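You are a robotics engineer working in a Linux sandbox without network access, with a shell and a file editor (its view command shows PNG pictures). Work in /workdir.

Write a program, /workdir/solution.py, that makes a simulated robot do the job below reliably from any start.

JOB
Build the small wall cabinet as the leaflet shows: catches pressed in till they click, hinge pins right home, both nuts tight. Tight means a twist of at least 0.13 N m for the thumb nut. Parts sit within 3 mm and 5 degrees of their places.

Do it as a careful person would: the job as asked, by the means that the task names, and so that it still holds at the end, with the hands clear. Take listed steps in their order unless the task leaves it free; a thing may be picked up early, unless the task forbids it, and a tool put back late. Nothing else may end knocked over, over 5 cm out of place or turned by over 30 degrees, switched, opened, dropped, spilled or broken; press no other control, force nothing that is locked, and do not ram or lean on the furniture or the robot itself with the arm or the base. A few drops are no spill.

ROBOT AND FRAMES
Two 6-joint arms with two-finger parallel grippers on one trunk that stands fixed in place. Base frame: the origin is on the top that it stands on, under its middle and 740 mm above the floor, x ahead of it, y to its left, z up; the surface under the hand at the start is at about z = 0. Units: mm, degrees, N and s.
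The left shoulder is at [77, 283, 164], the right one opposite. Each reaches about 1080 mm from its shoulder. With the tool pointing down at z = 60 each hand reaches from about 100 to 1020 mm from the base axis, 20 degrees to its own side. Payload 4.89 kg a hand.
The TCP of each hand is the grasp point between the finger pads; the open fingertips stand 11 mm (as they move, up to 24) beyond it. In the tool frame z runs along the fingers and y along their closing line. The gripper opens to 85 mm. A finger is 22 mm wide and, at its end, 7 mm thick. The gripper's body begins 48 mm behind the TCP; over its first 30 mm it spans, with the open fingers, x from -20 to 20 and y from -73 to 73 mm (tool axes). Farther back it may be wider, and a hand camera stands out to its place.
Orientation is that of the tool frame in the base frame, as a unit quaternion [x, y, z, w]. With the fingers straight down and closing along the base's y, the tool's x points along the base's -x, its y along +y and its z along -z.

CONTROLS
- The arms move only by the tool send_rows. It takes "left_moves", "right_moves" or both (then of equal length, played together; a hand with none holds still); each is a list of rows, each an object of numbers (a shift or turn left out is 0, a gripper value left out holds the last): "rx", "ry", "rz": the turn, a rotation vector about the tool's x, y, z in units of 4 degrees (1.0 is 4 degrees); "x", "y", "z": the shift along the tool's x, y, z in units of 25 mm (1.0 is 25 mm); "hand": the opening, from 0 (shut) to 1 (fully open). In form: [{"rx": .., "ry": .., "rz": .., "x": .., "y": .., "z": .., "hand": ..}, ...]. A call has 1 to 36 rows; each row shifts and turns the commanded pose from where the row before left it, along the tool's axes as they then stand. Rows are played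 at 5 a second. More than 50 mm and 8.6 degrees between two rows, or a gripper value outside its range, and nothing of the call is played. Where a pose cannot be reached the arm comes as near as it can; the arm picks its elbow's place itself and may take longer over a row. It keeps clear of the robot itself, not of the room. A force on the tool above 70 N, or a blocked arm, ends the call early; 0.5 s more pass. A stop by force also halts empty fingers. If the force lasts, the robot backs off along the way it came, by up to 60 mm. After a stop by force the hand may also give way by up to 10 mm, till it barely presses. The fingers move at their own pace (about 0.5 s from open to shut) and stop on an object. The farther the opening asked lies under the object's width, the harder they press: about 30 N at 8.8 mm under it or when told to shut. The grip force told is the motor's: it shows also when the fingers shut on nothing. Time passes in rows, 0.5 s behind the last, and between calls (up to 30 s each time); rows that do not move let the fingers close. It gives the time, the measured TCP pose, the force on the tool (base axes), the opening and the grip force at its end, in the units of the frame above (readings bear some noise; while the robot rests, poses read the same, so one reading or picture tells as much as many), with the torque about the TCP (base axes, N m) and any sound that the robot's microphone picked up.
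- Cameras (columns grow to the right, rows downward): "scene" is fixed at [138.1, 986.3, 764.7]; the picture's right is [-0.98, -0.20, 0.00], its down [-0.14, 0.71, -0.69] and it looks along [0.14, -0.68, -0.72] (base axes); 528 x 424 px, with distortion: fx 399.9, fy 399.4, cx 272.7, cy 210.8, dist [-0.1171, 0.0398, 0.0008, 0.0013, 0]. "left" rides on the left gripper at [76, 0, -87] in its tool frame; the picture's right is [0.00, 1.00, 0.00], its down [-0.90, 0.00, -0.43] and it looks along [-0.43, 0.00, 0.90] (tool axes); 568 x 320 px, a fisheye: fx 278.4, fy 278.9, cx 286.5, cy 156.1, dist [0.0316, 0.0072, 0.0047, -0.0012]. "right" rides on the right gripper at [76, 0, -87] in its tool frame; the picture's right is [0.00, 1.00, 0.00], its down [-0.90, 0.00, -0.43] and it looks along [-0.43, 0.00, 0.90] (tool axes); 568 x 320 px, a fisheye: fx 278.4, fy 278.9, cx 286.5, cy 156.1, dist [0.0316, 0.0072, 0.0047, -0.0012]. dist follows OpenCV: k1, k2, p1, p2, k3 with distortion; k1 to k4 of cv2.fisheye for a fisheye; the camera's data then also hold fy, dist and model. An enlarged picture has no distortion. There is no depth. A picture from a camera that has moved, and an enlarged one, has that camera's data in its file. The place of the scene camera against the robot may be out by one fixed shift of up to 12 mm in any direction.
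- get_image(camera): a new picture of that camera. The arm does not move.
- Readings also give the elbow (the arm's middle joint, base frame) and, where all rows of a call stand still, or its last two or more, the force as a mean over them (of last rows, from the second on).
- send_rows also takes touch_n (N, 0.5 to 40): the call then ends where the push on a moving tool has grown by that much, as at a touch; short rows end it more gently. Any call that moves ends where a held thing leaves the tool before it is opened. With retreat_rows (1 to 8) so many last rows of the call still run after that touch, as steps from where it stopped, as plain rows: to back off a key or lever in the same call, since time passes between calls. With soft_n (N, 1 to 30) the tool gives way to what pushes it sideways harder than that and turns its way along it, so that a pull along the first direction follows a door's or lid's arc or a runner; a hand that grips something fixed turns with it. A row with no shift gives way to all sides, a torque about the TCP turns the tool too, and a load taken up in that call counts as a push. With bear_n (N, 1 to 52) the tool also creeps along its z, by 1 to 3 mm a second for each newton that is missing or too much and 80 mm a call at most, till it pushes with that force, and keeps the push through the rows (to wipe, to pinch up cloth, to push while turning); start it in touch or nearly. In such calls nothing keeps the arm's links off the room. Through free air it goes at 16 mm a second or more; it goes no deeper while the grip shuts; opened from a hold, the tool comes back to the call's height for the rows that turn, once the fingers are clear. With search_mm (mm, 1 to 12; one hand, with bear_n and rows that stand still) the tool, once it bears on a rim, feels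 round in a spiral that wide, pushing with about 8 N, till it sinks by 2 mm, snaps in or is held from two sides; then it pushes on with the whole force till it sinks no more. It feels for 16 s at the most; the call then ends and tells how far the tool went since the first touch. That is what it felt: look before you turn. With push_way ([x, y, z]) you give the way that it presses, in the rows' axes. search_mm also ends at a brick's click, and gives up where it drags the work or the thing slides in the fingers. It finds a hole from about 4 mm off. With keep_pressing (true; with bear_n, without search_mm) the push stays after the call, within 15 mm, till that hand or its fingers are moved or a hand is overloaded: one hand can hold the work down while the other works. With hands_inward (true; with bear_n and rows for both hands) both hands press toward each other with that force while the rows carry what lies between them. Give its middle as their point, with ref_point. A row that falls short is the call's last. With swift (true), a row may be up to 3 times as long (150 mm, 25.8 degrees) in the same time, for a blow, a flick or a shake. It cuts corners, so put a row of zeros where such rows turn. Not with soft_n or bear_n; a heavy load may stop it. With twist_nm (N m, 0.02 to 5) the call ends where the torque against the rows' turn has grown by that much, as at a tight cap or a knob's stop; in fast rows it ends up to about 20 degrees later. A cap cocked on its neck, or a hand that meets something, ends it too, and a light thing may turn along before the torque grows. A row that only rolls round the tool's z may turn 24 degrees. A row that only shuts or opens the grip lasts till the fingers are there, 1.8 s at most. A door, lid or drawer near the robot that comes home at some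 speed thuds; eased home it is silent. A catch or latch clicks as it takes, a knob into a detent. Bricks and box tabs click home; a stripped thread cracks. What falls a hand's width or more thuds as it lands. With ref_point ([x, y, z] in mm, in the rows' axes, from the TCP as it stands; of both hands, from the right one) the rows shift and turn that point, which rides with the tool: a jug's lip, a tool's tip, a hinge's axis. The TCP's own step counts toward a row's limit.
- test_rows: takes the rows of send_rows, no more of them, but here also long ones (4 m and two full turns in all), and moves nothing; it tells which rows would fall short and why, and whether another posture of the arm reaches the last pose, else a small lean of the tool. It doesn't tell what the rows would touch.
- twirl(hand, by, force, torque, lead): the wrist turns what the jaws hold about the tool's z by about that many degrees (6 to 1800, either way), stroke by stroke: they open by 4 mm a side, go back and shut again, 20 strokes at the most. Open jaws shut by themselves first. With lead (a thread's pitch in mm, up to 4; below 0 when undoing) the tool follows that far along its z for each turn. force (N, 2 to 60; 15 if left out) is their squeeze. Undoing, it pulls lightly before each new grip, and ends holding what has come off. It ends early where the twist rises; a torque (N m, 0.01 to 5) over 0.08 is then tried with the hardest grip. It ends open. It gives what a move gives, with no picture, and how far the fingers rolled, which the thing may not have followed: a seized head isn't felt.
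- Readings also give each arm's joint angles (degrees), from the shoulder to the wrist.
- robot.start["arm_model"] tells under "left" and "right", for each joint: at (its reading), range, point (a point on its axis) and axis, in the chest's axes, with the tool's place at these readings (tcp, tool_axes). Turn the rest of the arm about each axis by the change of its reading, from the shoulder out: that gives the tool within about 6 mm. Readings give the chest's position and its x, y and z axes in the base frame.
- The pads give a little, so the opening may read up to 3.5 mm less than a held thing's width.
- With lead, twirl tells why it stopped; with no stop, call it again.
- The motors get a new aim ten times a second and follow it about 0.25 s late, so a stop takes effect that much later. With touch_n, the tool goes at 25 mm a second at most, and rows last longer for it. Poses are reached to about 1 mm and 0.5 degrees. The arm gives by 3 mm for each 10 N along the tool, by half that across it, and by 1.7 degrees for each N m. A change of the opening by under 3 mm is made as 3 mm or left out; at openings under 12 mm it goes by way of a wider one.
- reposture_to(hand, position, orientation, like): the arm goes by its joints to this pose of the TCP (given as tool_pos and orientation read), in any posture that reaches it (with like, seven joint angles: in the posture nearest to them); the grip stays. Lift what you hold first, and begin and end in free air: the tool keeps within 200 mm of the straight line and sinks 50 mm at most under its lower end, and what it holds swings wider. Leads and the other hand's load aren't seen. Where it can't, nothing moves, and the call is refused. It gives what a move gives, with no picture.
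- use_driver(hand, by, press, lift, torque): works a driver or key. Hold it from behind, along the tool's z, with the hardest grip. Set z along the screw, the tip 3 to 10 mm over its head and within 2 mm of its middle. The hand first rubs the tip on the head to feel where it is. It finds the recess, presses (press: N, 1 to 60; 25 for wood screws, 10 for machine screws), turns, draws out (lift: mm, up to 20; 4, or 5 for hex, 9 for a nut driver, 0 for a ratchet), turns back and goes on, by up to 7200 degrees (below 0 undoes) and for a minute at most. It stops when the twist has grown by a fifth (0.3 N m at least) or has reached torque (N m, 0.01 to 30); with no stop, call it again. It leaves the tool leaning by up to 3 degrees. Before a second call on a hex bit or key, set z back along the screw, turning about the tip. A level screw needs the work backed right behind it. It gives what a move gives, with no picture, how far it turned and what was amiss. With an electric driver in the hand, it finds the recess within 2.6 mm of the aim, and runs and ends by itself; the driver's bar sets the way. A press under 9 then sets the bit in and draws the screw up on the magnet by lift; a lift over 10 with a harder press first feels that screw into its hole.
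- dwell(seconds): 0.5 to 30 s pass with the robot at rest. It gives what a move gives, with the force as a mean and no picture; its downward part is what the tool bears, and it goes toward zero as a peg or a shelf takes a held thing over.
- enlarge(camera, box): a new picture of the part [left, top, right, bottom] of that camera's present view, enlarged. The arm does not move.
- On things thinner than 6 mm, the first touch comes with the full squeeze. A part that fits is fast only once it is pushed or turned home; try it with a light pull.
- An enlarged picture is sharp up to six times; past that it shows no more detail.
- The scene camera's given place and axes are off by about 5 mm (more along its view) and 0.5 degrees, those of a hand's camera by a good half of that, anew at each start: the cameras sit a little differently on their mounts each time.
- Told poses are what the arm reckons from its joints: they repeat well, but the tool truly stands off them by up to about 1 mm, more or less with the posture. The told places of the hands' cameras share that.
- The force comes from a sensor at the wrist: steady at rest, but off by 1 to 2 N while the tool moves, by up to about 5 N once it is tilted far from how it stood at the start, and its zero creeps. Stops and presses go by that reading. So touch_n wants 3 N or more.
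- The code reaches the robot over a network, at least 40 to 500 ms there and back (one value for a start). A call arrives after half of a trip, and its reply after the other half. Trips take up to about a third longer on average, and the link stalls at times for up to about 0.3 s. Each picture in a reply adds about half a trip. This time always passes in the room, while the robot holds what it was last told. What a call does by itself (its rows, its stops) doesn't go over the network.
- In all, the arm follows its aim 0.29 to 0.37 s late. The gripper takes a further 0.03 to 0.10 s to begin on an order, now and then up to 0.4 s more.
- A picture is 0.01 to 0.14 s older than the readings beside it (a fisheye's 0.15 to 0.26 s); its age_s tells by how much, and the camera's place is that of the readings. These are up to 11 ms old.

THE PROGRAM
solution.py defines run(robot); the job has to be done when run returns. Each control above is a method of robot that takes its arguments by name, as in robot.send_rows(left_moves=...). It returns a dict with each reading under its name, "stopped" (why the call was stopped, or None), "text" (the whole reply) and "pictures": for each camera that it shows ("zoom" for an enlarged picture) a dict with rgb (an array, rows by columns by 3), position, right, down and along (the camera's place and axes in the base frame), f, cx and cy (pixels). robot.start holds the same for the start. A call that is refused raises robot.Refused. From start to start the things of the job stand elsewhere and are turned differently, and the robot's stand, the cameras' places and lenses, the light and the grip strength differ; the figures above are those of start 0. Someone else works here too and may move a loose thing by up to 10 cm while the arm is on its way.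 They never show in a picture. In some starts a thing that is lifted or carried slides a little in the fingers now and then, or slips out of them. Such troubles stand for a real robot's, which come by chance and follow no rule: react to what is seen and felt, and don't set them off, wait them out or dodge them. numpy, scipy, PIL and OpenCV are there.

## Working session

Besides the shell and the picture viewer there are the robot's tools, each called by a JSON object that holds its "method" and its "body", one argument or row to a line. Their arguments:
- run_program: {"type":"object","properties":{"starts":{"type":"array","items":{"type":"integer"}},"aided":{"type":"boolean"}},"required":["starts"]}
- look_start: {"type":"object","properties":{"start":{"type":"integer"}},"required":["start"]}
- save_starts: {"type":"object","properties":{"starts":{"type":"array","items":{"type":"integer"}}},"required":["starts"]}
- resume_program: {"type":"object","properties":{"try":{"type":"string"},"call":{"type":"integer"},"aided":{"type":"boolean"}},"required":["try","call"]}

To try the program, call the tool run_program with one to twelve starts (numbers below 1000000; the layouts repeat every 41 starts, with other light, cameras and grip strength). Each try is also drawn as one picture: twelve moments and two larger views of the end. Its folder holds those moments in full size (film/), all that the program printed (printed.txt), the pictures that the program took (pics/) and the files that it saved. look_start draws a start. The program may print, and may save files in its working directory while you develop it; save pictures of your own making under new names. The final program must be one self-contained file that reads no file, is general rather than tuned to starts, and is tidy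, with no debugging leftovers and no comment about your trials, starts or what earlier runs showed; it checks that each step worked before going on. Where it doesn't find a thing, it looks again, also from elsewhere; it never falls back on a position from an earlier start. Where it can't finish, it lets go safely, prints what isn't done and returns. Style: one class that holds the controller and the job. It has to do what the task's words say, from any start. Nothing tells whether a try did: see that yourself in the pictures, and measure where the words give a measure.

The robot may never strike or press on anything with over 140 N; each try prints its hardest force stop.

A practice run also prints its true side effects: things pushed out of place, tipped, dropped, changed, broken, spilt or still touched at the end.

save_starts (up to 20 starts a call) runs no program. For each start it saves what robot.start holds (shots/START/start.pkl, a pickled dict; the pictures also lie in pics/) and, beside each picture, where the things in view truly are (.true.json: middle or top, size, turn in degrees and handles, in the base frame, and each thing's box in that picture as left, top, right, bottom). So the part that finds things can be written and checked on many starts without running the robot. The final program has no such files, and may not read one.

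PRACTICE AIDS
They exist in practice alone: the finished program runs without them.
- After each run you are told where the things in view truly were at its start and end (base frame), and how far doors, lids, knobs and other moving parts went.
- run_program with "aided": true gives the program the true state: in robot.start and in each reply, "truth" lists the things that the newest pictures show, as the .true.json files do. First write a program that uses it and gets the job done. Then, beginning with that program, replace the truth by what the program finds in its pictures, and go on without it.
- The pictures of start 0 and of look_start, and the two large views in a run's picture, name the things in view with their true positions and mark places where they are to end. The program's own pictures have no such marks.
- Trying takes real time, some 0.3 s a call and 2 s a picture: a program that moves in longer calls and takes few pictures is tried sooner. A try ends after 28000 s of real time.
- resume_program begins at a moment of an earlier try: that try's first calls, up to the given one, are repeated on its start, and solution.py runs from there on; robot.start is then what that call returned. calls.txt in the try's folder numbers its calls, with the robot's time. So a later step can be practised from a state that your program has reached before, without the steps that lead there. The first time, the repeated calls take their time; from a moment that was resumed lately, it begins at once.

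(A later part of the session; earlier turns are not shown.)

```bash
cd /workdir && cat src/30_vision.py src/35_fit.py src/40_find.py
```

```text
    # ------------------------------------------------------------------ pictures

    @staticmethod
    def camera_axes(picture):
        return Rotation.from_matrix(np.array([picture["right"], picture["down"], picture["along"]]).T).as_matrix()

    def shoot(self, hand, points):
        """An enlarged picture from a hand at rest that just holds these points."""
        seen = at(inv(self.pose(hand) @ self.mount[hand]), points)
        seen = seen[:, :2] / np.maximum(seen[:, 2:], 0.4 * norm(seen)[:, None])
        low, high = seen.min(0), seen.max(0)
        middle, half = (low + high) / 2, max((high - low).max() / 2, 0.17)
        ends = np.array([middle - (half, 0), middle + (half, 0)])
        lens = self.lens[hand]
        angle = np.arctan(norm(ends))
        angle = angle * (1 + np.polyval(np.r_[lens["dist"][::-1], 0], angle ** 2))
        pixels = (lens["cx"], lens["cy"]) + lens["f"] * angle[:, None] * unit(ends)
        rows, columns = lens["rgb"].shape[:2]
        row = int(np.clip(pixels[:, 1].mean(), 4, rows - 4))
        box = [int(np.clip(pixels[0, 0], 0, columns - 60)), row - 4, int(np.clip(pixels[1, 0], 60, columns)), row + 4]
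        picture = self.call("enlarge", camera=hand, box=box)["pictures"]["zoom"]
        tool = self.pose(hand)
        tool[:3, :3] = self.axes_fix @ self.camera_axes(picture) @ MOUNT[:3, :3].T
        picture = {"rgb": picture["rgb"].astype(np.float32), "f": picture["f"], "hand": hand, "tool": tool,
                   "centre": np.array([picture["cx"], picture["cy"]]), "width": self.width(hand)}
        picture["free"] = self.free_view(picture)
        return picture

    @staticmethod
    def ring(centre, radius, count=16):
        angles = np.linspace(0, 2 * np.pi, count, endpoint=False)
        return np.asarray(centre, float) + radius * np.c_[np.cos(angles), np.sin(angles), np.zeros(count)]


    def camera(self, picture):
        return picture["tool"] @ self.mount[picture["hand"]]

    @staticmethod
    def project(picture, points):
        """Pixels of points given in the camera's frame."""
        return picture["centre"] + picture["f"] * points[..., :2] / np.maximum(points[..., 2:], 1.0)

    def free_view(self, picture):
        """The mask of a picture's pixels that neither the robot nor its load hides."""
        hand = picture["hand"]
        balls = []
        for h, T in ((hand, picture["tool"]), (OTHER[hand], self.pose(OTHER[hand]))):
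            arm = self.joints(h, T)
            balls += [self.hand_balls(h, T) + (0, 0, 0, 2.0 if h in self.calibrated else 6.0)]
            balls += [links + (0, 0, 0, 14.0) for links in (arm or ())[1:2 if h == hand else 4]]
        balls = np.vstack(balls)
        centres = at(inv(self.camera(picture)), balls[:, :3])
        mask = np.ones(picture["rgb"].shape[:2], np.uint8)
        for centre, radius in zip(centres, balls[:, 3]):
            if centre[2] > radius + 4:
                across = unit(np.cross(centre, (1.0, 0.0, 0.0)))
                rim = at(np.c_[across, np.cross(unit(centre), across), centre, centre], self.ring((0, 0, 0), radius))
                cv2.fillConvexPoly(mask, self.project(picture, rim).clip(-4000, 4000).astype(np.int32), 0)
        mask[:4], mask[-4:], mask[:, :4], mask[:, -4:] = 0, 0, 0, 0
        return mask

    def in_sight(self, picture, points):
        """Which of the points (camera frame) the picture shows."""
        pixels = self.project(picture, points).clip(0, np.array(picture["free"].shape[::-1]) - 1).astype(int)
        return (points[..., 2] > 10) & (picture["free"][pixels[..., 1], pixels[..., 0]] > 0)

    def flatten(self, picture, image, centre, cells, scale):
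        """An image of the picture as a map of the level plane round a centre, and where that map holds."""
        steps = np.arange(-cells, cells + 1) * scale
        points = np.asarray(centre, float) + np.dstack([*np.meshgrid(steps, steps), np.zeros((len(steps),) * 2)])
        points = at(inv(self.camera(picture)), points)
        blur = 0.4 * scale * picture["f"] / max(self.camera(picture)[2, 3] - centre[2], 50.0)
        pixels = self.project(picture, points).astype(np.float32)
        flat = cv2.remap(cv2.GaussianBlur(image, (0, 0), blur), pixels[..., 0], pixels[..., 1], cv2.INTER_LINEAR,
                         None, cv2.BORDER_REPLICATE)
        return flat, self.in_sight(picture, points)

    @staticmethod
    def traced(edges, mapping):
        """Edges on a plane that `mapping` takes points to: places, directions and normals to the brighter side."""
        places = mapping(edges[:, :3])
        along = unit(mapping(edges[:, :3] + 0.1 * edges[:, 3:6]) - places)
        normals = along[:, ::-1] * (-1, 1)
        normals[((mapping(edges[:, :3] + 0.1 * edges[:, 6:]) - places) * normals).sum(1) < 0] *= -1
        return places, along, normals

    def scan(self, picture, shade, outline, pose, radius, turns, scale, count=1):
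        """The best places (score, pose) of an outline, shifted up to a radius from a pose and turned about z."""
        eye = self.camera(picture)[:3, 3]
        level = at(pose, outline(at(inv(pose), eye))[:, :3])[:, 2].mean()
        centre = np.r_[pose[:2, 3], level]
        poses = [shift(*centre) @ spin(UP * turn) @ shift(*-centre) @ pose for turn in turns]
        traces = [self.traced(moved(T, outline(at(inv(T), eye))),
                              lambda p: (eye + (p - eye) * (level - eye[2]) / (p[:, 2:] - eye[2]) - centre)[:, :2] / scale)
                  for T in poses]
        margin = int(max(np.abs(trace[0]).max() for trace in traces)) + 2
        cells = margin + int(radius / scale)
        flat, seen = self.flatten(picture, shade(picture["rgb"]), centre, cells, scale)
        flat = cv2.GaussianBlur(flat, (0, 0), 0.7)
        slope = np.array(np.gradient(flat)[::-1])
        maps = np.float32(np.r_[slope / (np.hypot(*slope) + 0.03 * np.abs(flat) + 1.0), [np.ones_like(flat)]] * seen)
        scores = []
        for places, _, normals in traces:
            sums = []
            for layer, values in zip(maps, (*normals.T, 1.0)):
                template = np.zeros((2 * margin + 1,) * 2, np.float32)
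                np.add.at(template, tuple(np.round(places[:, ::-1] + margin).astype(int).T), values)
                sums.append(cv2.matchTemplate(layer, template, cv2.TM_CCORR))
            scores.append((sums[0] + sums[1]) / (0.2 * len(places) + 0.8 * np.maximum(sums[2], 0.4 * len(places))))
        best, which = np.max(scores, 0), np.argmax(scores, 0)
        rows, columns = np.nonzero(best >= cv2.dilate(best, np.ones((2 * int(6 / scale) + 3,) * 2)))
        order = np.argsort(-best[rows, columns])[:count]
        return [(float(best[r, c]), shift(*(np.array([c, r]) - cells + margin) * scale) @ poses[which[r, c]])
                for r, c in zip(rows[order], columns[order])]

    def colours(self, picture, points):
        """The picture's colours at points of the base frame."""
        pixels = self.project(picture, at(inv(self.camera(picture)), points)).astype(np.float32)[None]
        return cv2.remap(picture["rgb"], pixels, None, cv2.INTER_LINEAR, None, cv2.BORDER_REPLICATE)[0]

    def match(self, picture, shade, edges, reach):
        """For edges in the camera's frame: the nearest like edges in the picture, their normals and contrasts."""
        pixels, along, normals = self.traced(edges, lambda points: self.project(picture, points))
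        steps = np.arange(-np.ceil(reach) - 3, np.ceil(reach) + 3.1, 0.5)
        profile = 0
        for offset in (-1.5, 0, 1.5):
            grid = ((pixels + offset * along)[:, None] + normals[:, None] * steps[:, None]).astype(np.float32)
            profile += cv2.remap(shade, grid[..., 0], grid[..., 1], cv2.INTER_LINEAR, None, cv2.BORDER_REPLICATE) / 3
        slope = 2 * gaussian_filter1d(profile, 1.6, axis=1, order=1)
        slope = np.where(edges[:, 6:].any(1)[:, None], slope, np.abs(slope))
        peaks = np.zeros(slope.shape, bool)
        peaks[:, 5:-5] = (slope[:, 5:-5] >= slope[:, 4:-6]) & (slope[:, 5:-5] > slope[:, 6:-4])
        merit = np.where(peaks, np.sqrt(np.maximum(slope, 0)) * np.exp(-0.5 * (steps / reach) ** 2), 0)
        best, rows = merit.argmax(1).clip(1, len(steps) - 2), np.arange(len(edges))
        a, b, c = (slope[rows, best + k] for k in (-1, 0, 1))
        offsets = steps[best] + (0.25 * (a - c) / np.minimum(a - 2 * b + c, -1e-6)).clip(-0.5, 0.5)
        return pixels + normals * offsets[:, None], normals, np.where(merit[rows, best] > 0, b, 0)

    def fit(self, views, pose, spread, reaches=(4.0, 2.0, 1.0, 0.5), hidden=True):
        """Moves a pose till its outlines lie on the edges of the pictures.

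        A view is (picture, shade, outline). `spread` tells how far the pose may be off along and round its
        own axes, `reaches` how far (mm) each round looks. Gives the pose and the share of edges found.
        """
        spread, values, share = np.asarray(spread, float), np.zeros(6), 0.0
        shades = [np.ascontiguousarray(shade(picture["rgb"]), np.float32) for picture, shade, _ in views]

        def placed(v):
            return pose @ shift(*v[:3] * spread[:3]) @ spin(v[3:] * spread[3:])

        for reach in reaches:
            pairs = []
            for (picture, _, outline), shade in zip(views, shades):
                to_camera = inv(self.camera(picture))
                T = to_camera @ placed(values)
                edges = outline(inv(T)[:3, 3])
                if hidden:
                    edges = edges[self.in_sight(picture, at(T, edges[:, :3]))]
                if len(edges) >= 4:
                    pixels = max(reach * picture["f"] / np.median(at(T, edges[:, :3])[:, 2]), 1.5)
                    found = self.match(picture, shade, moved(T, edges), pixels)
                    pairs.append((picture, to_camera, edges[:, :3], *found, np.full(len(edges), pixels)))
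            if not pairs:
                return pose, 0.0
            contrast, width = (np.concatenate([pair[i] for pair in pairs]) for i in (5, 6))
            trust = np.minimum(contrast / (0.5 * np.percentile(contrast, 70) + 1e-6), 1) * (contrast > 1.0)

            def misses(v):
                return np.concatenate([((self.project(picture, at(to_camera @ placed(v), points)) - aims) * normals)
                                       .sum(1) for picture, to_camera, points, aims, normals, _, _ in pairs])

            for softness in (1.0, 0.5, 0.3, 0.3):
                miss = misses(values)
                slopes = np.array([(misses(values + 1e-3 * e) - miss) / 1e-3 for e in np.eye(6)])
                weight = trust / (1 + (miss / (softness * width)) ** 2) ** 2 / np.maximum(width / 3, 1) ** 2
                values -= np.linalg.solve(slopes * weight @ slopes.T + np.eye(6), slopes @ (weight * miss) + values)
            share = np.mean((np.abs(misses(values)) < np.maximum(0.6 * width, 1.0)) & (contrast > 1.5))
        return placed(values), share

    # ------------------------------------------------------------------ finding things

    def add(self, name, pose):
        thing = SimpleNamespace(name=name, pose=pose, seat=None, in_hand=None, width=None)
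        self.things.append(thing)
        return thing

    def forget(self, *things):
        self.things = [other for other in self.things if not any(other is thing for thing in things)]

    def loose(self, *names):
        return [thing for thing in self.things if thing.name in names and thing.seat is None]

    def fitted(self, name):
        return [thing for thing in self.things if thing.name == name and thing.seat is not None]

    def missing(self, name):
        """How many things of a kind have not been found."""
        return KINDS[name].count - sum(thing.name.split()[-1] == name.split()[-1] for thing in self.things)

    def set_cabinet(self, pose):
        self.cabinet.pose = pose
        for thing in self.things:
            if thing.seat is not None:
                thing.pose = pose @ thing.seat

    @staticmethod
    def covers(thing, points, margin):
        outline, places = corners(thing.name, margin), at(inv(thing.pose), points)
        return ((places > outline.min(0)) & (places < outline.max(0)))[..., :2].all(-1)

    def taken_up(self, name, pose, but=None):
        """Whether another known thing is at this place."""
        carriers = ("strip", "rack") if KINDS[name].boxes[0][1][0] > 50 else ("strip",)
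        return any(self.covers(thing, pose[:3, 3], 4.0) for thing in self.things
                   if thing is not but and thing.name not in carriers)

    def spot(self, picture, name, pose, radius, turns=None, count=40):
        """The places (score, pose) round a pose where a picture shows a thing of this kind, best first."""
        sort = KINDS[name]
        turns = np.arange(0, max(sort.turn, 1), sort.step) if turns is None else turns
        scale = min(sort.scale, max(radius / 30, sort.scale / 2))
        return [(score, T) for score, T in self.scan(picture, sort.shade, sort.outline, pose, radius, turns, scale, count)
                if score > sort.least and (not sort.looks or sort.looks(lambda points: self.colours(picture, at(T, points))))]

    def heights(self, name, pose):
        """The heights at which a thing may rest at a place."""
        heights = KINDS[name].heights
        for carrier in self.loose("strip" if name in SMALL_PARTS + ("pin",) else "rack" if name == "rail" else None):
            return [max(heights) if self.covers(carrier, pose[:3, 3], 3.0) else min(heights)]
        return heights

    def along_sight(self, picture, pose, height):
        """A pose moved along the line of sight to a height."""
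        sight = pose[:3, 3] - self.camera(picture)[:3, 3]
        return shift(*sight * (height - pose[2, 3]) / sight[2]) @ pose

    def pick_out(self, name, pictures):
        """Adds the missing things of a kind where the pictures show them best and agree."""
        sort, found = KINDS[name], []
        for i, picture in enumerate(pictures if self.missing(name) else ()):
            for score, T in self.spot(picture, name, frame((*at(picture["tool"], (-20, 0, 0))[:2], sort.heights[0])), 330):
                score -= 0.12 * sum(other == name and norm(place - T[:2, 3]) < 20 for other, place in self.mistaken)
                if name in SMALL_PARTS:
                    score -= 0.4 * max(0.8 - self.openness(picture, T[:3, 3]), 0)
                if score > sort.least and 0 < T[0, 3] < 640 and norm(self.clutter[:, :2] - T[:2, 3]).min() > 12:
                    found += [(score - 0.005 * k, i, self.along_sight(picture, T, height))
                              for k, height in enumerate(self.heights(name, T))]
        if not found:
            return
        scores, sources, poses = (np.array(column) for column in zip(*found))
        backing = (scores - sort.least) * np.exp(-(cdist(poses[:, :3, 3], poses[:, :3, 3]) / 12) ** 2)
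        merits = scores + 0.25 * sum((backing * (sources == i)).max(1) * (sources != i) for i in set(sources))
        for k in np.argsort(-merits):
            if self.missing(name) and not self.taken_up(name, poses[k]):
                self.add(name, self.hinge_side(pictures[sources[k]], name, poses[k]) if name in ("cabinet", "door") else poses[k])

    def hinge_side(self, picture, name, pose):
        """The pose or its half turn, whichever has the knuckles where the picture shows them."""
        outline = knuckle_outline(((98, 112), (136, 150)), HINGE_Z) if name == "cabinet" else knuckle_outline(((113, 135),), 0.5)
        pose, _ = self.fit([(picture, lightness, KINDS[name].outline)], pose, (5, 5, 5, 0, 0, 2), (4, 2, 1))
        return max((pose @ S for S in HALF_TURN),
                   key=lambda T: self.scan(picture, lightness, outline, T, 4, (0,), 1.0)[0][0])

    def shows_table(self, picture, points):
        """Which of the points a picture shows at all, and which of them with the bare table behind."""
        if "hues" not in picture:
            rgb = cv2.GaussianBlur(picture["rgb"], (0, 0), 1.5)
            hues = rgb / (rgb.sum(-1, keepdims=True) + 1)
            free = hues[picture["free"] > 0]
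            green = free @ (-0.75, 1, -0.25)
            picture["hues"] = hues - np.median(free[green >= np.percentile(green, 75)], 0)
        shown = self.in_sight(picture, at(inv(self.camera(picture)), points))
        return shown, shown & (norm(self.colours(dict(picture, rgb=picture["hues"]), points)) < 0.035)

    def openness(self, picture, place):
        """The share of bare table or strip round a place."""
        around = self.ring(place * (1, 1, 0.5), 23, 24)
        shown, bare = self.shows_table(picture, around)
        for strip in self.loose("strip"):
            bare |= self.covers(strip, around, 8.0)
        return bare[shown].sum() / max(shown.sum(), 8)

    def map_table(self, pictures):
        """Notes the bare places on the table, and tall things that are not part of the job."""
        def against_table(points):
            return np.any([self.shows_table(picture, points) for picture in pictures], 0)

        points = np.array([(x, y, 0.0) for x in range(130, 560, 25) for y in range(-400, 420, 25)])
        self.bare_places = points[np.all([against_table(points + offset)[1] for offset in self.ring((0, 0, 0), 22, 8)], 0)]
        xs, ys = np.meshgrid(np.arange(100, 640, 8.0), np.arange(-760, -150, 8.0))
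        points = np.c_[xs.ravel(), ys.ravel(), np.full(xs.size, 65.0)]
        seen, bare = against_table(points)
        strange = seen & ~bare
        for thing in self.things:
            strange &= ~self.covers(thing, points, 25.0)
        strange = cv2.morphologyEx(strange.reshape(xs.shape).astype(np.uint8), cv2.MORPH_OPEN, np.ones((4, 4)))
        columns = points[strange.ravel() > 0]
        self.clutter = np.vstack([(0, 0, -1000, 0), *(np.c_[columns[:, :2], np.full((len(columns), 2), (z, 5))]
                                                      for z in (25, 45, 62, 80))])

    def add_fixtures(self, pictures):
        """The leaflet behind the cabinet, the rack under the boards and the strip under the pins."""
        if self.missing("leaflet"):
            far_side = at(self.cabinet.pose, corners("cabinet"))[:, 0].max()
            behind = frame((far_side + 30, self.cabinet.pose[1, 3], 0))
            leaflets = [entry for picture in pictures for entry in self.spot(picture, "leaflet", behind, 140, (-2, 0, 2))
                        if 0 < entry[1][0, 3] - far_side < 130]
            self.add("leaflet", max(leaflets, key=lambda entry: entry[0])[1] if leaflets else shift(-15) @ behind)
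        divider, rails = self.loose("divider"), self.loose("rail")
        if divider and rails:
            self.forget(*self.loose("rack"))
            side = np.sign(at(inv(divider[0].pose), rails[0].pose[:3, 3])[1])
            self.add("rack", divider[0].pose @ shift(0, side * 106, -35))
        pins = [thing.pose[:3, 3] for thing in self.loose("pin")]
        if len(pins) == 2 and abs(norm(pins[1] - pins[0]) - 322) < 25:
            self.forget(*self.loose("strip"))
            along = pins[1] - pins[0]
            self.add("strip", frame((*np.mean(pins, 0)[:2], 0), np.degrees(np.arctan2(along[1], along[0]))))

    def take_stock(self, pictures):
        """Notes where the parts that are not fitted yet lie."""
        self.forget(*self.loose(*PARTS))
        self.clutter = self.clutter[:1]
        self.pick_out("cabinet", pictures)
        if self.missing("cabinet"):
            return
        self.cabinet, = self.loose("cabinet")
        for name in LARGE_PARTS:
            self.add_fixtures(pictures)
            self.pick_out(name, pictures)
        self.add_fixtures(pictures)
        self.map_table(pictures)
        for name in SMALL_PARTS:
            self.pick_out(name, pictures)

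    def survey(self):
        """Looks over the table, and from more places if something is missing."""
        pictures = []
        for views in VIEWS:
            for hand, place, yaw in views:
                if self.go(hand, frame(place, yaw) @ DOWN, opening=85):
                    sight = at(self.pose(hand) @ MOUNT, [(-198, -270, 300), (198, 126, 300)])
                    pictures.append(self.shoot(hand, sight))
            self.take_stock(pictures)
            if len(self.mistaken) < 2 and not any(self.missing(name) for name in PARTS):
                break
        self.note("stock", [(t.name, *t.pose[:2, 3].round().tolist(), round(yaw_of(t.pose))) for t in self.things if t.seat is None])
        if self.cabinet is None:
            raise RuntimeError("the cabinet was not found")

    def examine(self, hand, thing, radius=14.0):
        """Measures a thing from where the hand is; False if it is not within the radius of its known place."""
        sort = KINDS[thing.name]
        picture = self.shoot(hand, at(thing.pose, corners(thing.name, radius + 6)))
        turns = np.arange(-3 * sort.step, 3.1 * sort.step, sort.step / 2) if sort.turn else (0,)
        if thing.name == "lying catch":
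            turns = np.arange(0, 360, 10)
        found = []
        for height in self.heights(thing.name, thing.pose):
            guess = self.along_sight(picture, thing.pose, height)
            for _, T in [entry for entry in self.spot(picture, thing.name, guess, radius, turns, 5)
                         if not self.taken_up(thing.name, entry[1], thing)][:1]:
                T, share = self.fit([(picture, sort.shade, sort.outline)], T,
                                    (3, 3, 0.3 + 2 * sort.pitch, 0, sort.pitch, 5 * bool(sort.turn)), (2, 1, 0.5, 0.3))
                found.append((norm(T[:2, 3] - thing.pose[:2, 3]), share, T))
        self.note(thing.name, "examine", [(round(d, 1), round(share, 2), T[:3, 3].round(1), round(yaw_of(T), 1), round(57.3 * T[2, 0], 1)) for d, share, T in found])
        if found:
            thing.pose = min(found, key=lambda entry: 0.04 * entry[0] - entry[1])[2]
        return bool(found)

    def find_cabinet(self, picture, radius=12.0):
        """Measures the cabinet in a picture; False if it is not within the radius of its known place."""
        shut = self.fitted("door")
        outline, offset = (door_outline, shut[0].seat) if shut else (cabinet_outline, np.eye(4))
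        span = 3.0 if radius < 30 else 30.0
        score, pose = self.scan(picture, lightness, outline, self.cabinet.pose @ offset, radius,
                                np.arange(-span, span + 0.1, 1.0), 1.5 if radius < 30 else 2.5)[0]
        pose, share = self.fit([(picture, lightness, outline)], pose, (4, 4, 0.5, 0.05, 0.05, 2), (2.5, 1.2, 0.6, 0.4))
        pose = pose @ inv(offset)
        self.note("cabinet", round(score, 2), round(share, 2), pose[:3, 3].round(2), round(yaw_of(pose), 2))
        if share < 0.7 or score < 0.45:
            return False
        self.set_cabinet(frame(pose[:3, 3], yaw_of(pose)))
        return True

    def glance(self, hand):
        """Measures the cabinet from where the hand is."""
        picture = self.shoot(hand, at(self.cabinet.pose, corners("cabinet", 8))[1::2])
        return self.find_cabinet(picture)

    def over_cabinet(self, hand, height, opening=None):
        """Takes the hand over the cabinet, the camera looking across it."""
        centre = self.cabinet.pose[:3, 3]
        yaw = (yaw_of(self.cabinet.pose) + 45) % 90 - 45
        towards = unit(np.array([60.0, 420.0 * SIDE[hand], 0.0]) - centre)
        return any(self.go(hand, frame(centre + nearer * towards, yaw) @ shift(-25, 0, height) @ DOWN, opening=opening)
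                   for nearer in (0, 40, 80, 130))

    def look_for_cabinet(self, hand):
        for height, radius in ((250, 130), (340, 160)):
            if self.over_cabinet(hand, height):
                picture = self.shoot(hand, at(self.cabinet.pose, corners("cabinet", height / 5)))
                if self.find_cabinet(picture) or self.find_cabinet(picture, radius):
                    return picture
        raise RuntimeError("the cabinet was not found")

    def calibrate(self, hand):
        """Finds how the camera sits on the hand: its tilt from the cabinet's rim, its place from the fingers."""
        high = self.look_for_cabinet(hand)
        rim, share = self.fit([(high, lightness, cabinet_outline)], self.cabinet.pose, (5, 5, 5, 1, 1, 1), (2, 1, 0.5, 0.5))
        if share > 0.8:
            turn = spin(high["tool"][:3, :3].T @ np.degrees(np.cross(rim[:3, 2], UP)))
            self.mount[hand] = shift(*MOUNT[:3, 3]) @ turn @ shift(*-MOUNT[:3, 3]) @ MOUNT
        views = []
        for opening in (24.0, 70.0):
            self.over_cabinet(hand, 150, opening)
            half, tip = self.width(hand) / 2 + 14, fingertip(self.width(hand))
            picture = self.shoot(hand, at(self.pose(hand), [(11, y, z) for y in (-half, half) for z in (tip + 12, tip - 20)]))
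            picture["tool"] = np.eye(4)
            views.append((picture, lightness, lambda eye, width=picture["width"]: finger_outline(width)))
        fingers, _ = self.fit(views[:1], np.eye(4), (6, 6, 0, 0, 0, 0), (7, 3, 1), hidden=False)
        fingers, share = self.fit(views, fingers, (4, 4, 4, 0, 0, 0.5), (3, 1.5, 0.6, 0.3), hidden=False)
        self.mount[hand] = inv(fingers) @ self.mount[hand]
        self.note("mount", hand, round(share, 2), (self.mount[hand] - MOUNT)[:3, 3].round(2), turn_between(MOUNT, self.mount[hand]).round(2))
        self.calibrated.add(hand)
        self.find_cabinet(high)
```

```bash
cd /workdir && cat src/50_handle.py src/60_job.py src/70_run.py src/90_main.py
```

```text
    # ------------------------------------------------------------------ taking and placing

    def ease(self, hand, T, width, thing, lift):
        """How well the hand can work at T on a thing, coming from `lift` behind; below 0 where it cannot."""
        behind = T @ shift(z=-lift)
        arms = [self.joints(hand, pose) for pose in (T, behind)]
        if None in arms:
            return -np.inf
        gripper = self.gripper_balls(width)
        balls = np.vstack([np.c_[at(T, gripper[:, :3]), gripper[:, 3]], arms[0][3]])
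        room = self.clearance(balls, [thing]) + 1
        if room < 0 or (balls[:, 2] - balls[:, 3]).min() < -0.5:
            return -np.inf
        robot = -np.inf
        for heading in PARKING:
            other = self.parked(OTHER[hand], heading)
            robot = max(robot, min(self.robot_gap(hand, pose, width, other) for pose in (T, behind)))
            if robot > 55:
                break
        if robot < 8:
            return -np.inf
        sight = self.clearance(beads(at(behind, MOUNT[:3, 3]), at(T, (0, 0, 10)), 4, 30), [thing]) > 0
        tried = sum(np.exp(-norm((T - H)[:3, 3]) / 30 - min(norm(turn_between(T, H @ S)) for S in HALF_TURN) / 30)
                    for other, H in self.hindered if other == hand)
        merit = 200 + 2 * min(room, 12) + 3 * min(robot, 30) + min(robot, 55) + 25 * sight + min(arms[0][0][2], 60) / 3 \
            + 3 * min(self.gap(balls, self.clutter), 10) - 80 * tried \
            - np.degrees(np.arccos(min(-T[2, 2], 1))) - max(abs(arms[0][0][5]) - 60, 0) / 12
        return max(merit, 1)

    def plans(self, thing, places, grasps):
        """The ways (merit, hand, grasp, width, turn) of taking a thing to one of the places, best first."""
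        plans = []
        for hand in HANDS:
            for rank, (grasp, width) in enumerate(grasps):
                picks = [(self.ease(hand, thing.pose @ S @ grasp, width + 14, thing, 100), S) for S in KINDS[thing.name].alike]
                if max(here for here, _ in picks) > 0:
                    there = max(self.ease(hand, place @ grasp, width + 6, thing, 60) for place in places)
                    plans += [(here + there - rank, hand, grasp, width, S) for here, S in picks if here + there > 0]
        return sorted(plans, key=lambda plan: -plan[0])

    def settle(self, hand, goal, back=(0, 0, 4), turns=True):
        """Aims the tool closely at a pose. Each move ends a little off at random, so the misses are averaged."""
        self.move(hand, goal, step=25, rest=3)
        for count in range(1, 7):
            T = self.pose(hand)
            turn = turn_between(T, goal) * turns
            askew = abs(turn[2]) > 0.15 or norm(turn) > 0.4
            end = shift(*(goal - T)[:3, 3] / count) @ T @ spin(turn * askew)
            if self.move(hand, shift(*back) @ end @ spin(UP * 1.2 * askew), end, rest=3)["stopped"]:
                raise RuntimeError("the hand met something")
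            if count > 1 and not askew:
                return

    def back_off(self, hand, distance):
        return self.move(hand, self.pose(hand) @ shift(z=-distance), step=30, rest=2)

    def check_load(self, hand):
        thing = self.held[hand]
        if thing is not None and self.width(hand) < thing.width - 4:
            self.held[hand] = None
            self.forget(thing)
            self.note("LOST", thing.name, self.pose(hand)[:3, 3])
            raise RuntimeError("the " + thing.name + " slipped out of the fingers")

    def take(self, hand, thing, grasp, width, turn):
        """Measures a thing from behind its grasp, grips it and lifts it."""
        if not self.examine(hand, thing):
            self.forget(*self.loose(*PARTS))
            self.mistaken.append((thing.name, thing.pose[:2, 3]))
            raise RuntimeError("the " + thing.name + " was not where it had been seen")
        goal = thing.pose @ turn @ grasp
        tips = at(goal, [(x, y, fingertip(width)) for x in (-11, 11) for y in (-width / 2, width / 2)])
        goal = shift(z=max(0.8 - tips[:, 2].min(), 0)) @ goal
        self.settle(hand, goal @ shift(z=-28))
        self.move(hand, self.pose(hand) @ shift(z=28), touch_n=6, step=5, rest=2)
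        if at(inv(goal), self.pose(hand)[:3, 3])[2] > -3:
            self.grip(hand, 0)
        self.note("  grip", self.width(hand), self.force(hand), at(inv(goal), self.pose(hand)[:3, 3]).round(2))
        if not width - 3.5 < self.width(hand) < width + 1.5:
            self.grip(hand, width + 14)
            self.back_off(hand, 80)
            self.hindered.append((hand, goal))
            raise RuntimeError("the grip missed the " + thing.name)
        error = inv(self.pose(hand)) @ thing.pose @ turn @ grasp
        thing.in_hand = shift(error[0, 3], 0, error[2, 3]) @ spin((0, turn_between(np.eye(4), error)[1], 0)) @ inv(grasp)
        thing.width, self.held[hand] = width, thing
        self.slide(hand, UP * 14, step=5)
        self.back_off(hand, 90)

    def pick(self, thing, plans):
        """Takes a thing by the first plan that the arm can follow; gives the hand, or None."""
        tried = []
        for _, hand, grasp, width, turn in plans:
            T = thing.pose @ turn @ grasp
            if len(tried) < 14 and not any(h == hand and np.allclose(T, H, atol=0.4) for h, H in tried):
                tried.append((hand, T))
                if self.go(hand, T @ shift(z=-100), [T], opening=width + 14):
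                    self.note("pick", thing.name, hand, round(_), "lean", round(np.degrees(np.arccos(min(-T[2, 2], 1)))), "at", grasp[:3, 3].round())
                    self.take(hand, thing, grasp, width, turn)
                    return hand
                self.hindered.append((hand, T))
        return None

    def carry(self, hand, places, offset, **options):
        """Takes the held thing to `offset` beside the handiest of the places; gives its number, or None."""
        thing = self.held[hand]
        poses = [place @ inv(thing.in_hand) for place in places]
        merits = [self.ease(hand, T, thing.width + 6, thing, 60) for T in poses]
        for i in np.argsort(merits)[::-1][:6]:
            if self.go(hand, shift(*offset) @ poses[i], [poses[i]], **options):
                return i
        return None

    def aim(self, hand, seat):
        """The tool's pose that has the held thing on a seat of the cabinet."""
        return self.cabinet.pose @ seat @ inv(self.held[hand].in_hand)

    def lower(self, hand, goal, force=5.0, beyond=2.0, step=5.0):
        """Goes down to a pose till it is felt; gives how far short of it the tool ended."""
        self.slide(hand, UP * (goal[2, 3] - beyond - self.pose(hand)[2, 3]), touch_n=force, step=step, rest=1)
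        return self.pose(hand)[2, 3] - goal[2, 3]

    def feel_in(self, hand, force=8.0, reach=3.5, **options):
        return self.send(hand, [{}] * 2, bear_n=force, search_mm=reach, **options)

    def release(self, hand, seat=None, wider=9.0, back=80.0):
        thing, self.held[hand] = self.held[hand], None
        thing.seat = seat
        thing.pose = self.pose(hand) @ thing.in_hand if seat is None else self.cabinet.pose @ seat
        self.grip(hand, thing.width + wider)
        self.back_off(hand, back)

    def put_down(self, hand, places):
        """Sets the held thing down on one of the places."""
        thing = self.held[hand]
        chosen = self.carry(hand, places, UP * 45)
        if chosen is None:
            raise RuntimeError("no way to put the " + thing.name + " down")
        goal = places[chosen] @ inv(thing.in_hand)
        self.settle(hand, shift(z=12) @ goal)
        self.note("  down", round(self.lower(hand, goal, 3.5, 1.0, 2.5), 2))
        self.release(hand)
        thing.pose[2, 3] = places[chosen][2, 3]

    def free_spots(self, thing):
        """Bare places on the table, roomy and central ones first."""
        points = self.bare_places
        rooms = [min(self.clearance(np.array([(x, y, z, 0) for z in (8, 60)]), [thing]),
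                     norm(self.clutter[:, :2] - (x, y)).min(), 70) for x, y, _ in points]
        spots = []
        for i in np.argsort(0.12 * norm(points - (240, 0, 0)) - rooms):
            if rooms[i] > 25 and all(norm(points[i] - spot) > 55 for spot in spots):
                spots.append(points[i])
        return spots[:6]

    def shift_nearer(self, thing, places):
        """Moves a thing to a free spot from where one hand can take it to the places."""
        sort, options = KINDS[thing.name], []
        for spot in self.free_spots(thing):
            poses = [frame(spot + UP * min(sort.heights), yaw) for yaw in range(0, 360, 30)]
            for pose in poses if sort.turn else poses[:1]:
                balls = filling(thing.name)
                if self.clearance(np.c_[at(pose, balls[:, :3]), balls[:, 3]], [thing]) > 12:
                    with self.imagine(thing, pose):
                        options += [(plan[0], pose) for plan in self.plans(thing, places, sort.grasps)[:1]]
            if len(options) > (5 if sort.turn else 1):
                break
        options.sort(key=lambda option: -option[0])
        rests = [pose @ S for merit, pose in options[:5] if merit > options[0][0] - 40
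                 for S in (sort.alike[::3] if not sort.turn else [np.eye(4)])]
        hand = rests and self.pick(thing, self.plans(thing, rests, sort.grasps + list(sort.makeshift)))
        if not hand:
            raise RuntimeError("no hand can take the " + thing.name)
        self.put_down(hand, rests)

    @contextmanager
    def imagine(self, thing, pose):
        true_pose, thing.pose = thing.pose, pose
        yield
        thing.pose = true_pose

    def fetch(self, name, places):
        """Gets a thing of this kind into a hand that can bring it to one of the places; gives that hand."""
        for hand in HANDS:
            if self.held[hand] is not None and self.held[hand].name == name:
                return hand
        if not self.loose(name):
            self.survey()
        if not self.loose(name):
            raise RuntimeError("no " + name + " was found")
        for relays_left in (2, 1, 0):
            choices = [(self.plans(thing, places, KINDS[name].grasps), thing) for thing in self.loose(name)]
            for plans, thing in sorted(choices, key=lambda choice: -choice[0][0][0] if choice[0] else 0):
                hand = self.pick(thing, plans)
                if hand:
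                    return hand
            if relays_left:
                self.shift_nearer(self.loose(name)[0], places)
        raise RuntimeError("no hand can bring the " + name)

    def bring(self, name, seat, offset):
        """Fetches a part to `offset` (cabinet's axes) beside its seat and measures the cabinet from there.

        Gives the hand and the seat, turned as the part is.
        """
        seats = [seat @ S for S in KINDS[name].alike]
        hand = self.fetch(name, [self.cabinet.pose @ T for T in seats])
        for _ in range(2):
            chosen = self.carry(hand, [self.cabinet.pose @ T for T in seats], self.cabinet.pose[:3, :3] @ offset)
            if chosen is None:
                raise RuntimeError("no way to the cabinet with the " + name)
            if self.glance(hand):
                self.measure_held(hand)
                return hand, seats[chosen]
            self.look_for_cabinet(hand)
        raise RuntimeError("the cabinet could not be measured")

    def measure_held(self, hand):
        thing = self.held[hand]
        points = at(thing.in_hand, corners(thing.name, 5))
        points[:, 0] = np.maximum(points[:, 0], -18)
        self.shoot(hand, at(self.pose(hand), points))

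    def measure_door(self, hand):
        """The door can swivel on the stud that it is held by."""
        door = self.held[hand]
        self.held[hand] = None
        picture = self.shoot(hand, at(self.pose(hand), [(x, y, 26) for x in (-40, 190) for y in (-170, 170)]))
        self.held[hand] = door
        stud = shift(*at(inv(door.in_hand), (0, 0, 18)))

        def outline(eye):
            return moved(inv(stud), door_outline(eye))

        score, pose = self.scan(picture, lightness, outline, picture["tool"] @ door.in_hand @ stud, 3, np.arange(-20, 20.1), 1.5)[0]
        pose, share = self.fit([(picture, lightness, outline)], pose, (1.5, 1.5, 1.5, 1.5, 1.5, 2), (4, 2, 1, 0.5, 0.5))
        change = inv(picture["tool"] @ door.in_hand @ stud) @ pose
        self.note("  held door", round(score, 2), round(share, 2), change[:3, 3].round(2), turn_between(np.eye(4), change).round(2))
        if share < 0.7:
            raise RuntimeError("the door could not be measured in the hand")
        door.in_hand = inv(picture["tool"]) @ pose @ inv(stud)
        return pose @ inv(stud)

    def note(self, *words):
        pass

    # ------------------------------------------------------------------ the job

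    def prepare(self):
        """Looks over the table and gauges both cameras."""
        if self.cabinet is None:
            self.survey()
        for hand in HANDS:
            if hand not in self.calibrated:
                self.calibrate(hand)

    def make_room(self):
        """Draws the cabinet nearer if the leaflet stands in the way of a hinge pin."""
        ends = np.c_[at(self.cabinet.pose, [(s * 232, HINGE_Y, HINGE_Z - 6) for s in (1, -1)]), (8, 8)]
        others = [thing for thing in self.things if thing.name != "leaflet"]
        lack = 10 - self.clearance(ends, others)
        self.note("room", round(lack, 1))
        if lack < 3:
            return
        walls = [self.cabinet.pose @ frame((s * 144, 25, RIM), 90 + flip) @ from_above(-20, 12.0)[0]
                 for s in (1, -1) for flip in (0, 180)]
        near = sorted(walls, key=lambda T: T[0, 3])[:2]
        free = self.clearance(np.c_[at(self.cabinet.pose, filling("cabinet")[:, :3]), filling("cabinet")[:, 3]],
                              [self.cabinet, *self.loose("leaflet")])
        pull = np.array([-min(1.15 * lack, free - 3, 35), 0, 0])
        self.note("pull", pull, free)
        for hand, T in sorted(((hand, T) for hand in HANDS for T in near), key=lambda way: -self.ease(*way, 30, self.cabinet, 60)):
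            if self.go(hand, shift(z=60) @ T, [T, shift(*pull) @ T], opening=34):
                if self.lower(hand, T, beyond=0) < 3:
                    self.grip(hand, 0)
                    self.slide(hand, pull, step=3, rest=2)
                    self.set_cabinet(shift(*pull) @ self.cabinet.pose)
                    self.grip(hand, 34)
                self.back_off(hand, 80)
                self.look_for_cabinet(hand)
                return

    def insert(self, hand, seat, entry, force=5.0):
        """Lowers the held part by `entry` into its seat, feeling for the way in if it bears on the rim."""
        goal = self.aim(hand, seat)
        self.settle(hand, shift(z=entry + 9) @ goal)
        seated = min(entry / 2, 12)
        short = self.lower(hand, goal, force)
        self.note("  short", round(short, 2))
        for _ in range(2):
            if short > seated:
                self.feel_in(hand)
                short = self.lower(hand, goal, force + 2)
                self.note("  short", round(short, 2), at(inv(goal), self.pose(hand)[:3, 3]).round(2))
        if short > seated:
            self.slide(hand, UP * (entry + 25 - short), step=15)
            raise RuntimeError("the " + self.held[hand].name + " did not go in")

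    def inspect(self, hand, thing):
        self.shoot(hand, at(thing.pose, corners(thing.name, 12)))

    def set_in(self, name, seat, entry):
        """Puts a board or a rail into its grooves, or a spacer or the bar on the studs."""
        hand, seat = self.bring(name, seat, UP * (entry + 22))
        thing = self.held[hand]
        self.insert(hand, seat, entry)
        self.release(hand, seat, back=entry + 50)
        self.inspect(hand, thing)

    def stand_up(self):
        """Turns a lying catch on to its stem, with a grip that leans over its magnet."""
        if not self.loose("lying catch"):
            return
        catch = ([thing for thing in self.held.values() if thing is not None] + self.loose("lying catch"))[0]
        places = [frame(spot + 10.5 * UP, yaw) @ inv(LIE) for spot in self.free_spots(catch)[:3] for yaw in range(0, 360, 45)]
        hand = self.fetch("lying catch", places)
        catch = self.held[hand]
        self.put_down(hand, places)
        catch.name, catch.pose = "standing catch", frame(catch.pose[:3, 3])

    def set_catch(self, block):
        if not self.loose("standing catch", "lying catch"):
            self.survey()
        if not self.loose("standing catch"):
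            self.stand_up()
        hand, seat = self.bring("standing catch", frame((*block, BLOCK_TOP + 2.5)), UP * 38)
        catch, goal = self.held[hand], self.aim(hand, seat)
        self.settle(hand, shift(z=16) @ goal)
        short = self.lower(hand, goal, 6)
        heard = self.state["text"]
        if "snap" not in heard and short > 4:
            heard += self.feel_in(hand, 12)["text"]
        if "snap" not in heard:
            heard += self.send(hand, [{}] * 8, bear_n=25)["text"]
        self.note("  short", round(short, 2), at(inv(goal), self.pose(hand)[:3, 3]).round(2))
        if "snap" not in heard:
            self.slide(hand, UP * 35, step=15)
            raise RuntimeError("the catch did not click")
        self.release(hand, seat, back=50)
        self.inspect(hand, catch)

    def set_door(self):
        seat, hinge, slowly = frame((0, 0, RIM)), (0, HINGE_Y, 0), {"step": 20, "turn": 3, "rest": 5}
        hand = self.fetch("door", [self.cabinet.pose @ seat])
        door = self.held[hand]
        self.measure_door(hand)
        for aside in (130, 90, 60):
            if self.go(hand, shift(*self.cabinet.pose[:3, :3] @ (0, -aside, 100)) @ self.aim(hand, seat), **slowly):
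                self.measure_door(hand)
                picture = self.shoot(hand, at(self.cabinet.pose, [(x, y, RIM) for x in (-170, 170) for y in (0, 130)]))
                if not (self.find_cabinet(picture) or self.find_cabinet(picture, 120)):
                    self.note("cabinet unseen")
                break
        if not self.go(hand, shift(z=30) @ self.aim(hand, seat), [self.aim(hand, seat)], **slowly):
            raise RuntimeError("no way to the cabinet with the door")
        for _ in range(5):
            pose = self.measure_door(hand)
            if abs(turn_between(pose, self.cabinet.pose)[2]) < 0.35 and norm(turn_between(pose, self.cabinet.pose)) < 1:
                break
            self.move(hand, shift(z=24) @ self.aim(hand, seat), step=5, turn=1, rest=4)
        miss = at(self.cabinet.pose @ seat, hinge) - at(pose, hinge)
        goal = shift(*miss) @ self.pose(hand)
        for sideways in (0, 1.2, -1.2):
            self.settle(hand, shift(*self.cabinet.pose[:3, :3] @ (sideways, 0, 18)) @ goal, turns=False)
            short = self.lower(hand, goal, 5, 3, 2.5)
            self.note("  short", round(short, 2), self.force(hand), self.torque(hand))
            if short < 2.5:
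                break
            self.slide(hand, UP * (20 - short), step=4)
        else:
            raise RuntimeError("the door's knuckles did not go between the cabinet's")
        self.release(hand, seat, 20, 100)
        picture = self.look_for_cabinet(hand)

    def set_pin(self, side):
        seat = frame((side * 134.5, HINGE_Y, HINGE_Z), 90 + 90 * side)
        hand, seat = self.bring("pin", seat, np.array([side * 56.0, 0, 22]))
        pin = self.held[hand]
        out = side * self.cabinet.pose[:3, 0]
        self.settle(hand, shift(*out * 54) @ self.aim(hand, seat), out * 3)
        for push in (14, 60, 60, 60):
            before = self.cabinet.pose
            remaining = (self.pose(hand) - self.aim(hand, seat))[:3, 3] @ out
            self.note("  pin", round(remaining, 2), at(inv(self.aim(hand, seat)), self.pose(hand)[:3, 3]).round(2), self.force(hand))
            if remaining < 1.0:
                break
            self.slide(hand, -out * min(push, remaining + 2), step=3, touch_n=12, rest=3)
            if not self.glance(hand):
                self.note("  no glance")
            if push == 14 and (before - self.cabinet.pose)[:3, 3] @ out > 3:
                self.slide(hand, out * 14, step=5)
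                self.back_off(hand, 30)
                raise RuntimeError("the pin missed its hole")
        self.release(hand, seat, back=50)
        self.inspect(hand, pin)

    def set_nut(self, stud):
        hand, seat = self.bring("nut", frame((*stud, RIM + 48.5)), UP * 28)
        nut, goal = self.held[hand], self.aim(hand, seat)
        self.settle(hand, shift(z=15) @ goal)
        self.note("  short", round(self.lower(hand, goal, 4), 2))
        self.feel_in(hand)
        self.note("  felt", at(inv(goal), self.pose(hand)[:3, 3]).round(2))
        self.held[hand], rolled = None, 0
        for _ in range(3):
            reply = self.call("twirl", hand=hand, by=1200, force=15, torque=0.17, lead=1.0)
            if reply["stopped"]:
                break
        self.held[hand] = nut
        self.note("  end", at(inv(goal), self.pose(hand)[:3, 3]).round(2))
        self.release(hand, seat, back=50)
        self.inspect(hand, nut)

    def steps(self):
        yield "looking over the table", self.prepare, ()
        yield "making room", self.make_room, ()
        for i, block in enumerate(BLOCKS, 1):
            yield f"catch {i}", self.set_catch, (block,)
        for i, x in enumerate(GROOVES, 1):
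            yield f"shelf {i}", self.set_in, ("shelf", frame((x, 0, FLOOR + 36), 90), RIM - FLOOR)
        yield "divider", self.set_in, ("divider", frame((0, 0, FLOOR + 29)), RIM - FLOOR)
        for i, x in enumerate(NOTCHES, 1):
            yield f"rail {i}", self.set_in, ("rail", frame((x, 0, NOTCH_FLOOR + 4), 90), RIM - NOTCH_FLOOR)
        yield "door", self.set_door, ()
        for i, side in enumerate(sorted((1, -1), key=lambda side: -side * self.cabinet.pose[0, 0]), 1):
            yield f"hinge pin {i}", self.set_pin, (side,)
        for i, stud in enumerate(STUDS, 1):
            yield f"spacer {i}", self.set_in, ("spacer", frame((*stud, RIM + 22)), STUD_TOP - DOOR_THICK)
        yield "pull bar", self.set_in, ("bar", frame((0, STUDS[0][1], RIM + 36)), STUD_TOP - 32)
        for i, stud in enumerate(STUDS, 1):
            yield f"nut {i}", self.set_nut, (stud,)

    def attempt(self, label, step, arguments):
        """Does a step, trying again after a setback; False if it cannot be done."""
        for _ in range(4):
            try:
                step(*arguments)
                return True
            except (RuntimeError, self.robot.Refused) as setback:
                print(label + ":", setback)
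                self.note("SETBACK", label, setback)
        return False

    def let_go(self, hand):
        """Sets down what the hand holds, if anything, and takes the hand out of the way."""
        thing = self.held[hand]
        if thing is not None:
            self.put_down(hand, [frame(spot + UP * min(KINDS[thing.name].heights), yaw)
                                 for spot in self.free_spots(thing) for yaw in range(0, 360, 90)])
        self.park(hand)

    def run(self):
        steps = self.steps()
        for label, step, arguments in steps:
            if not self.attempt(label, step, arguments):
                print("Not done:", ", ".join([label] + [later for later, _, _ in steps]))
                break
        else:
            print("The cabinet is built.")
        for hand in HANDS:
            self.attempt("clearing the " + hand + " hand", self.let_go, (hand,))


def run(robot):
    CabinetBuilder(robot).run()
```

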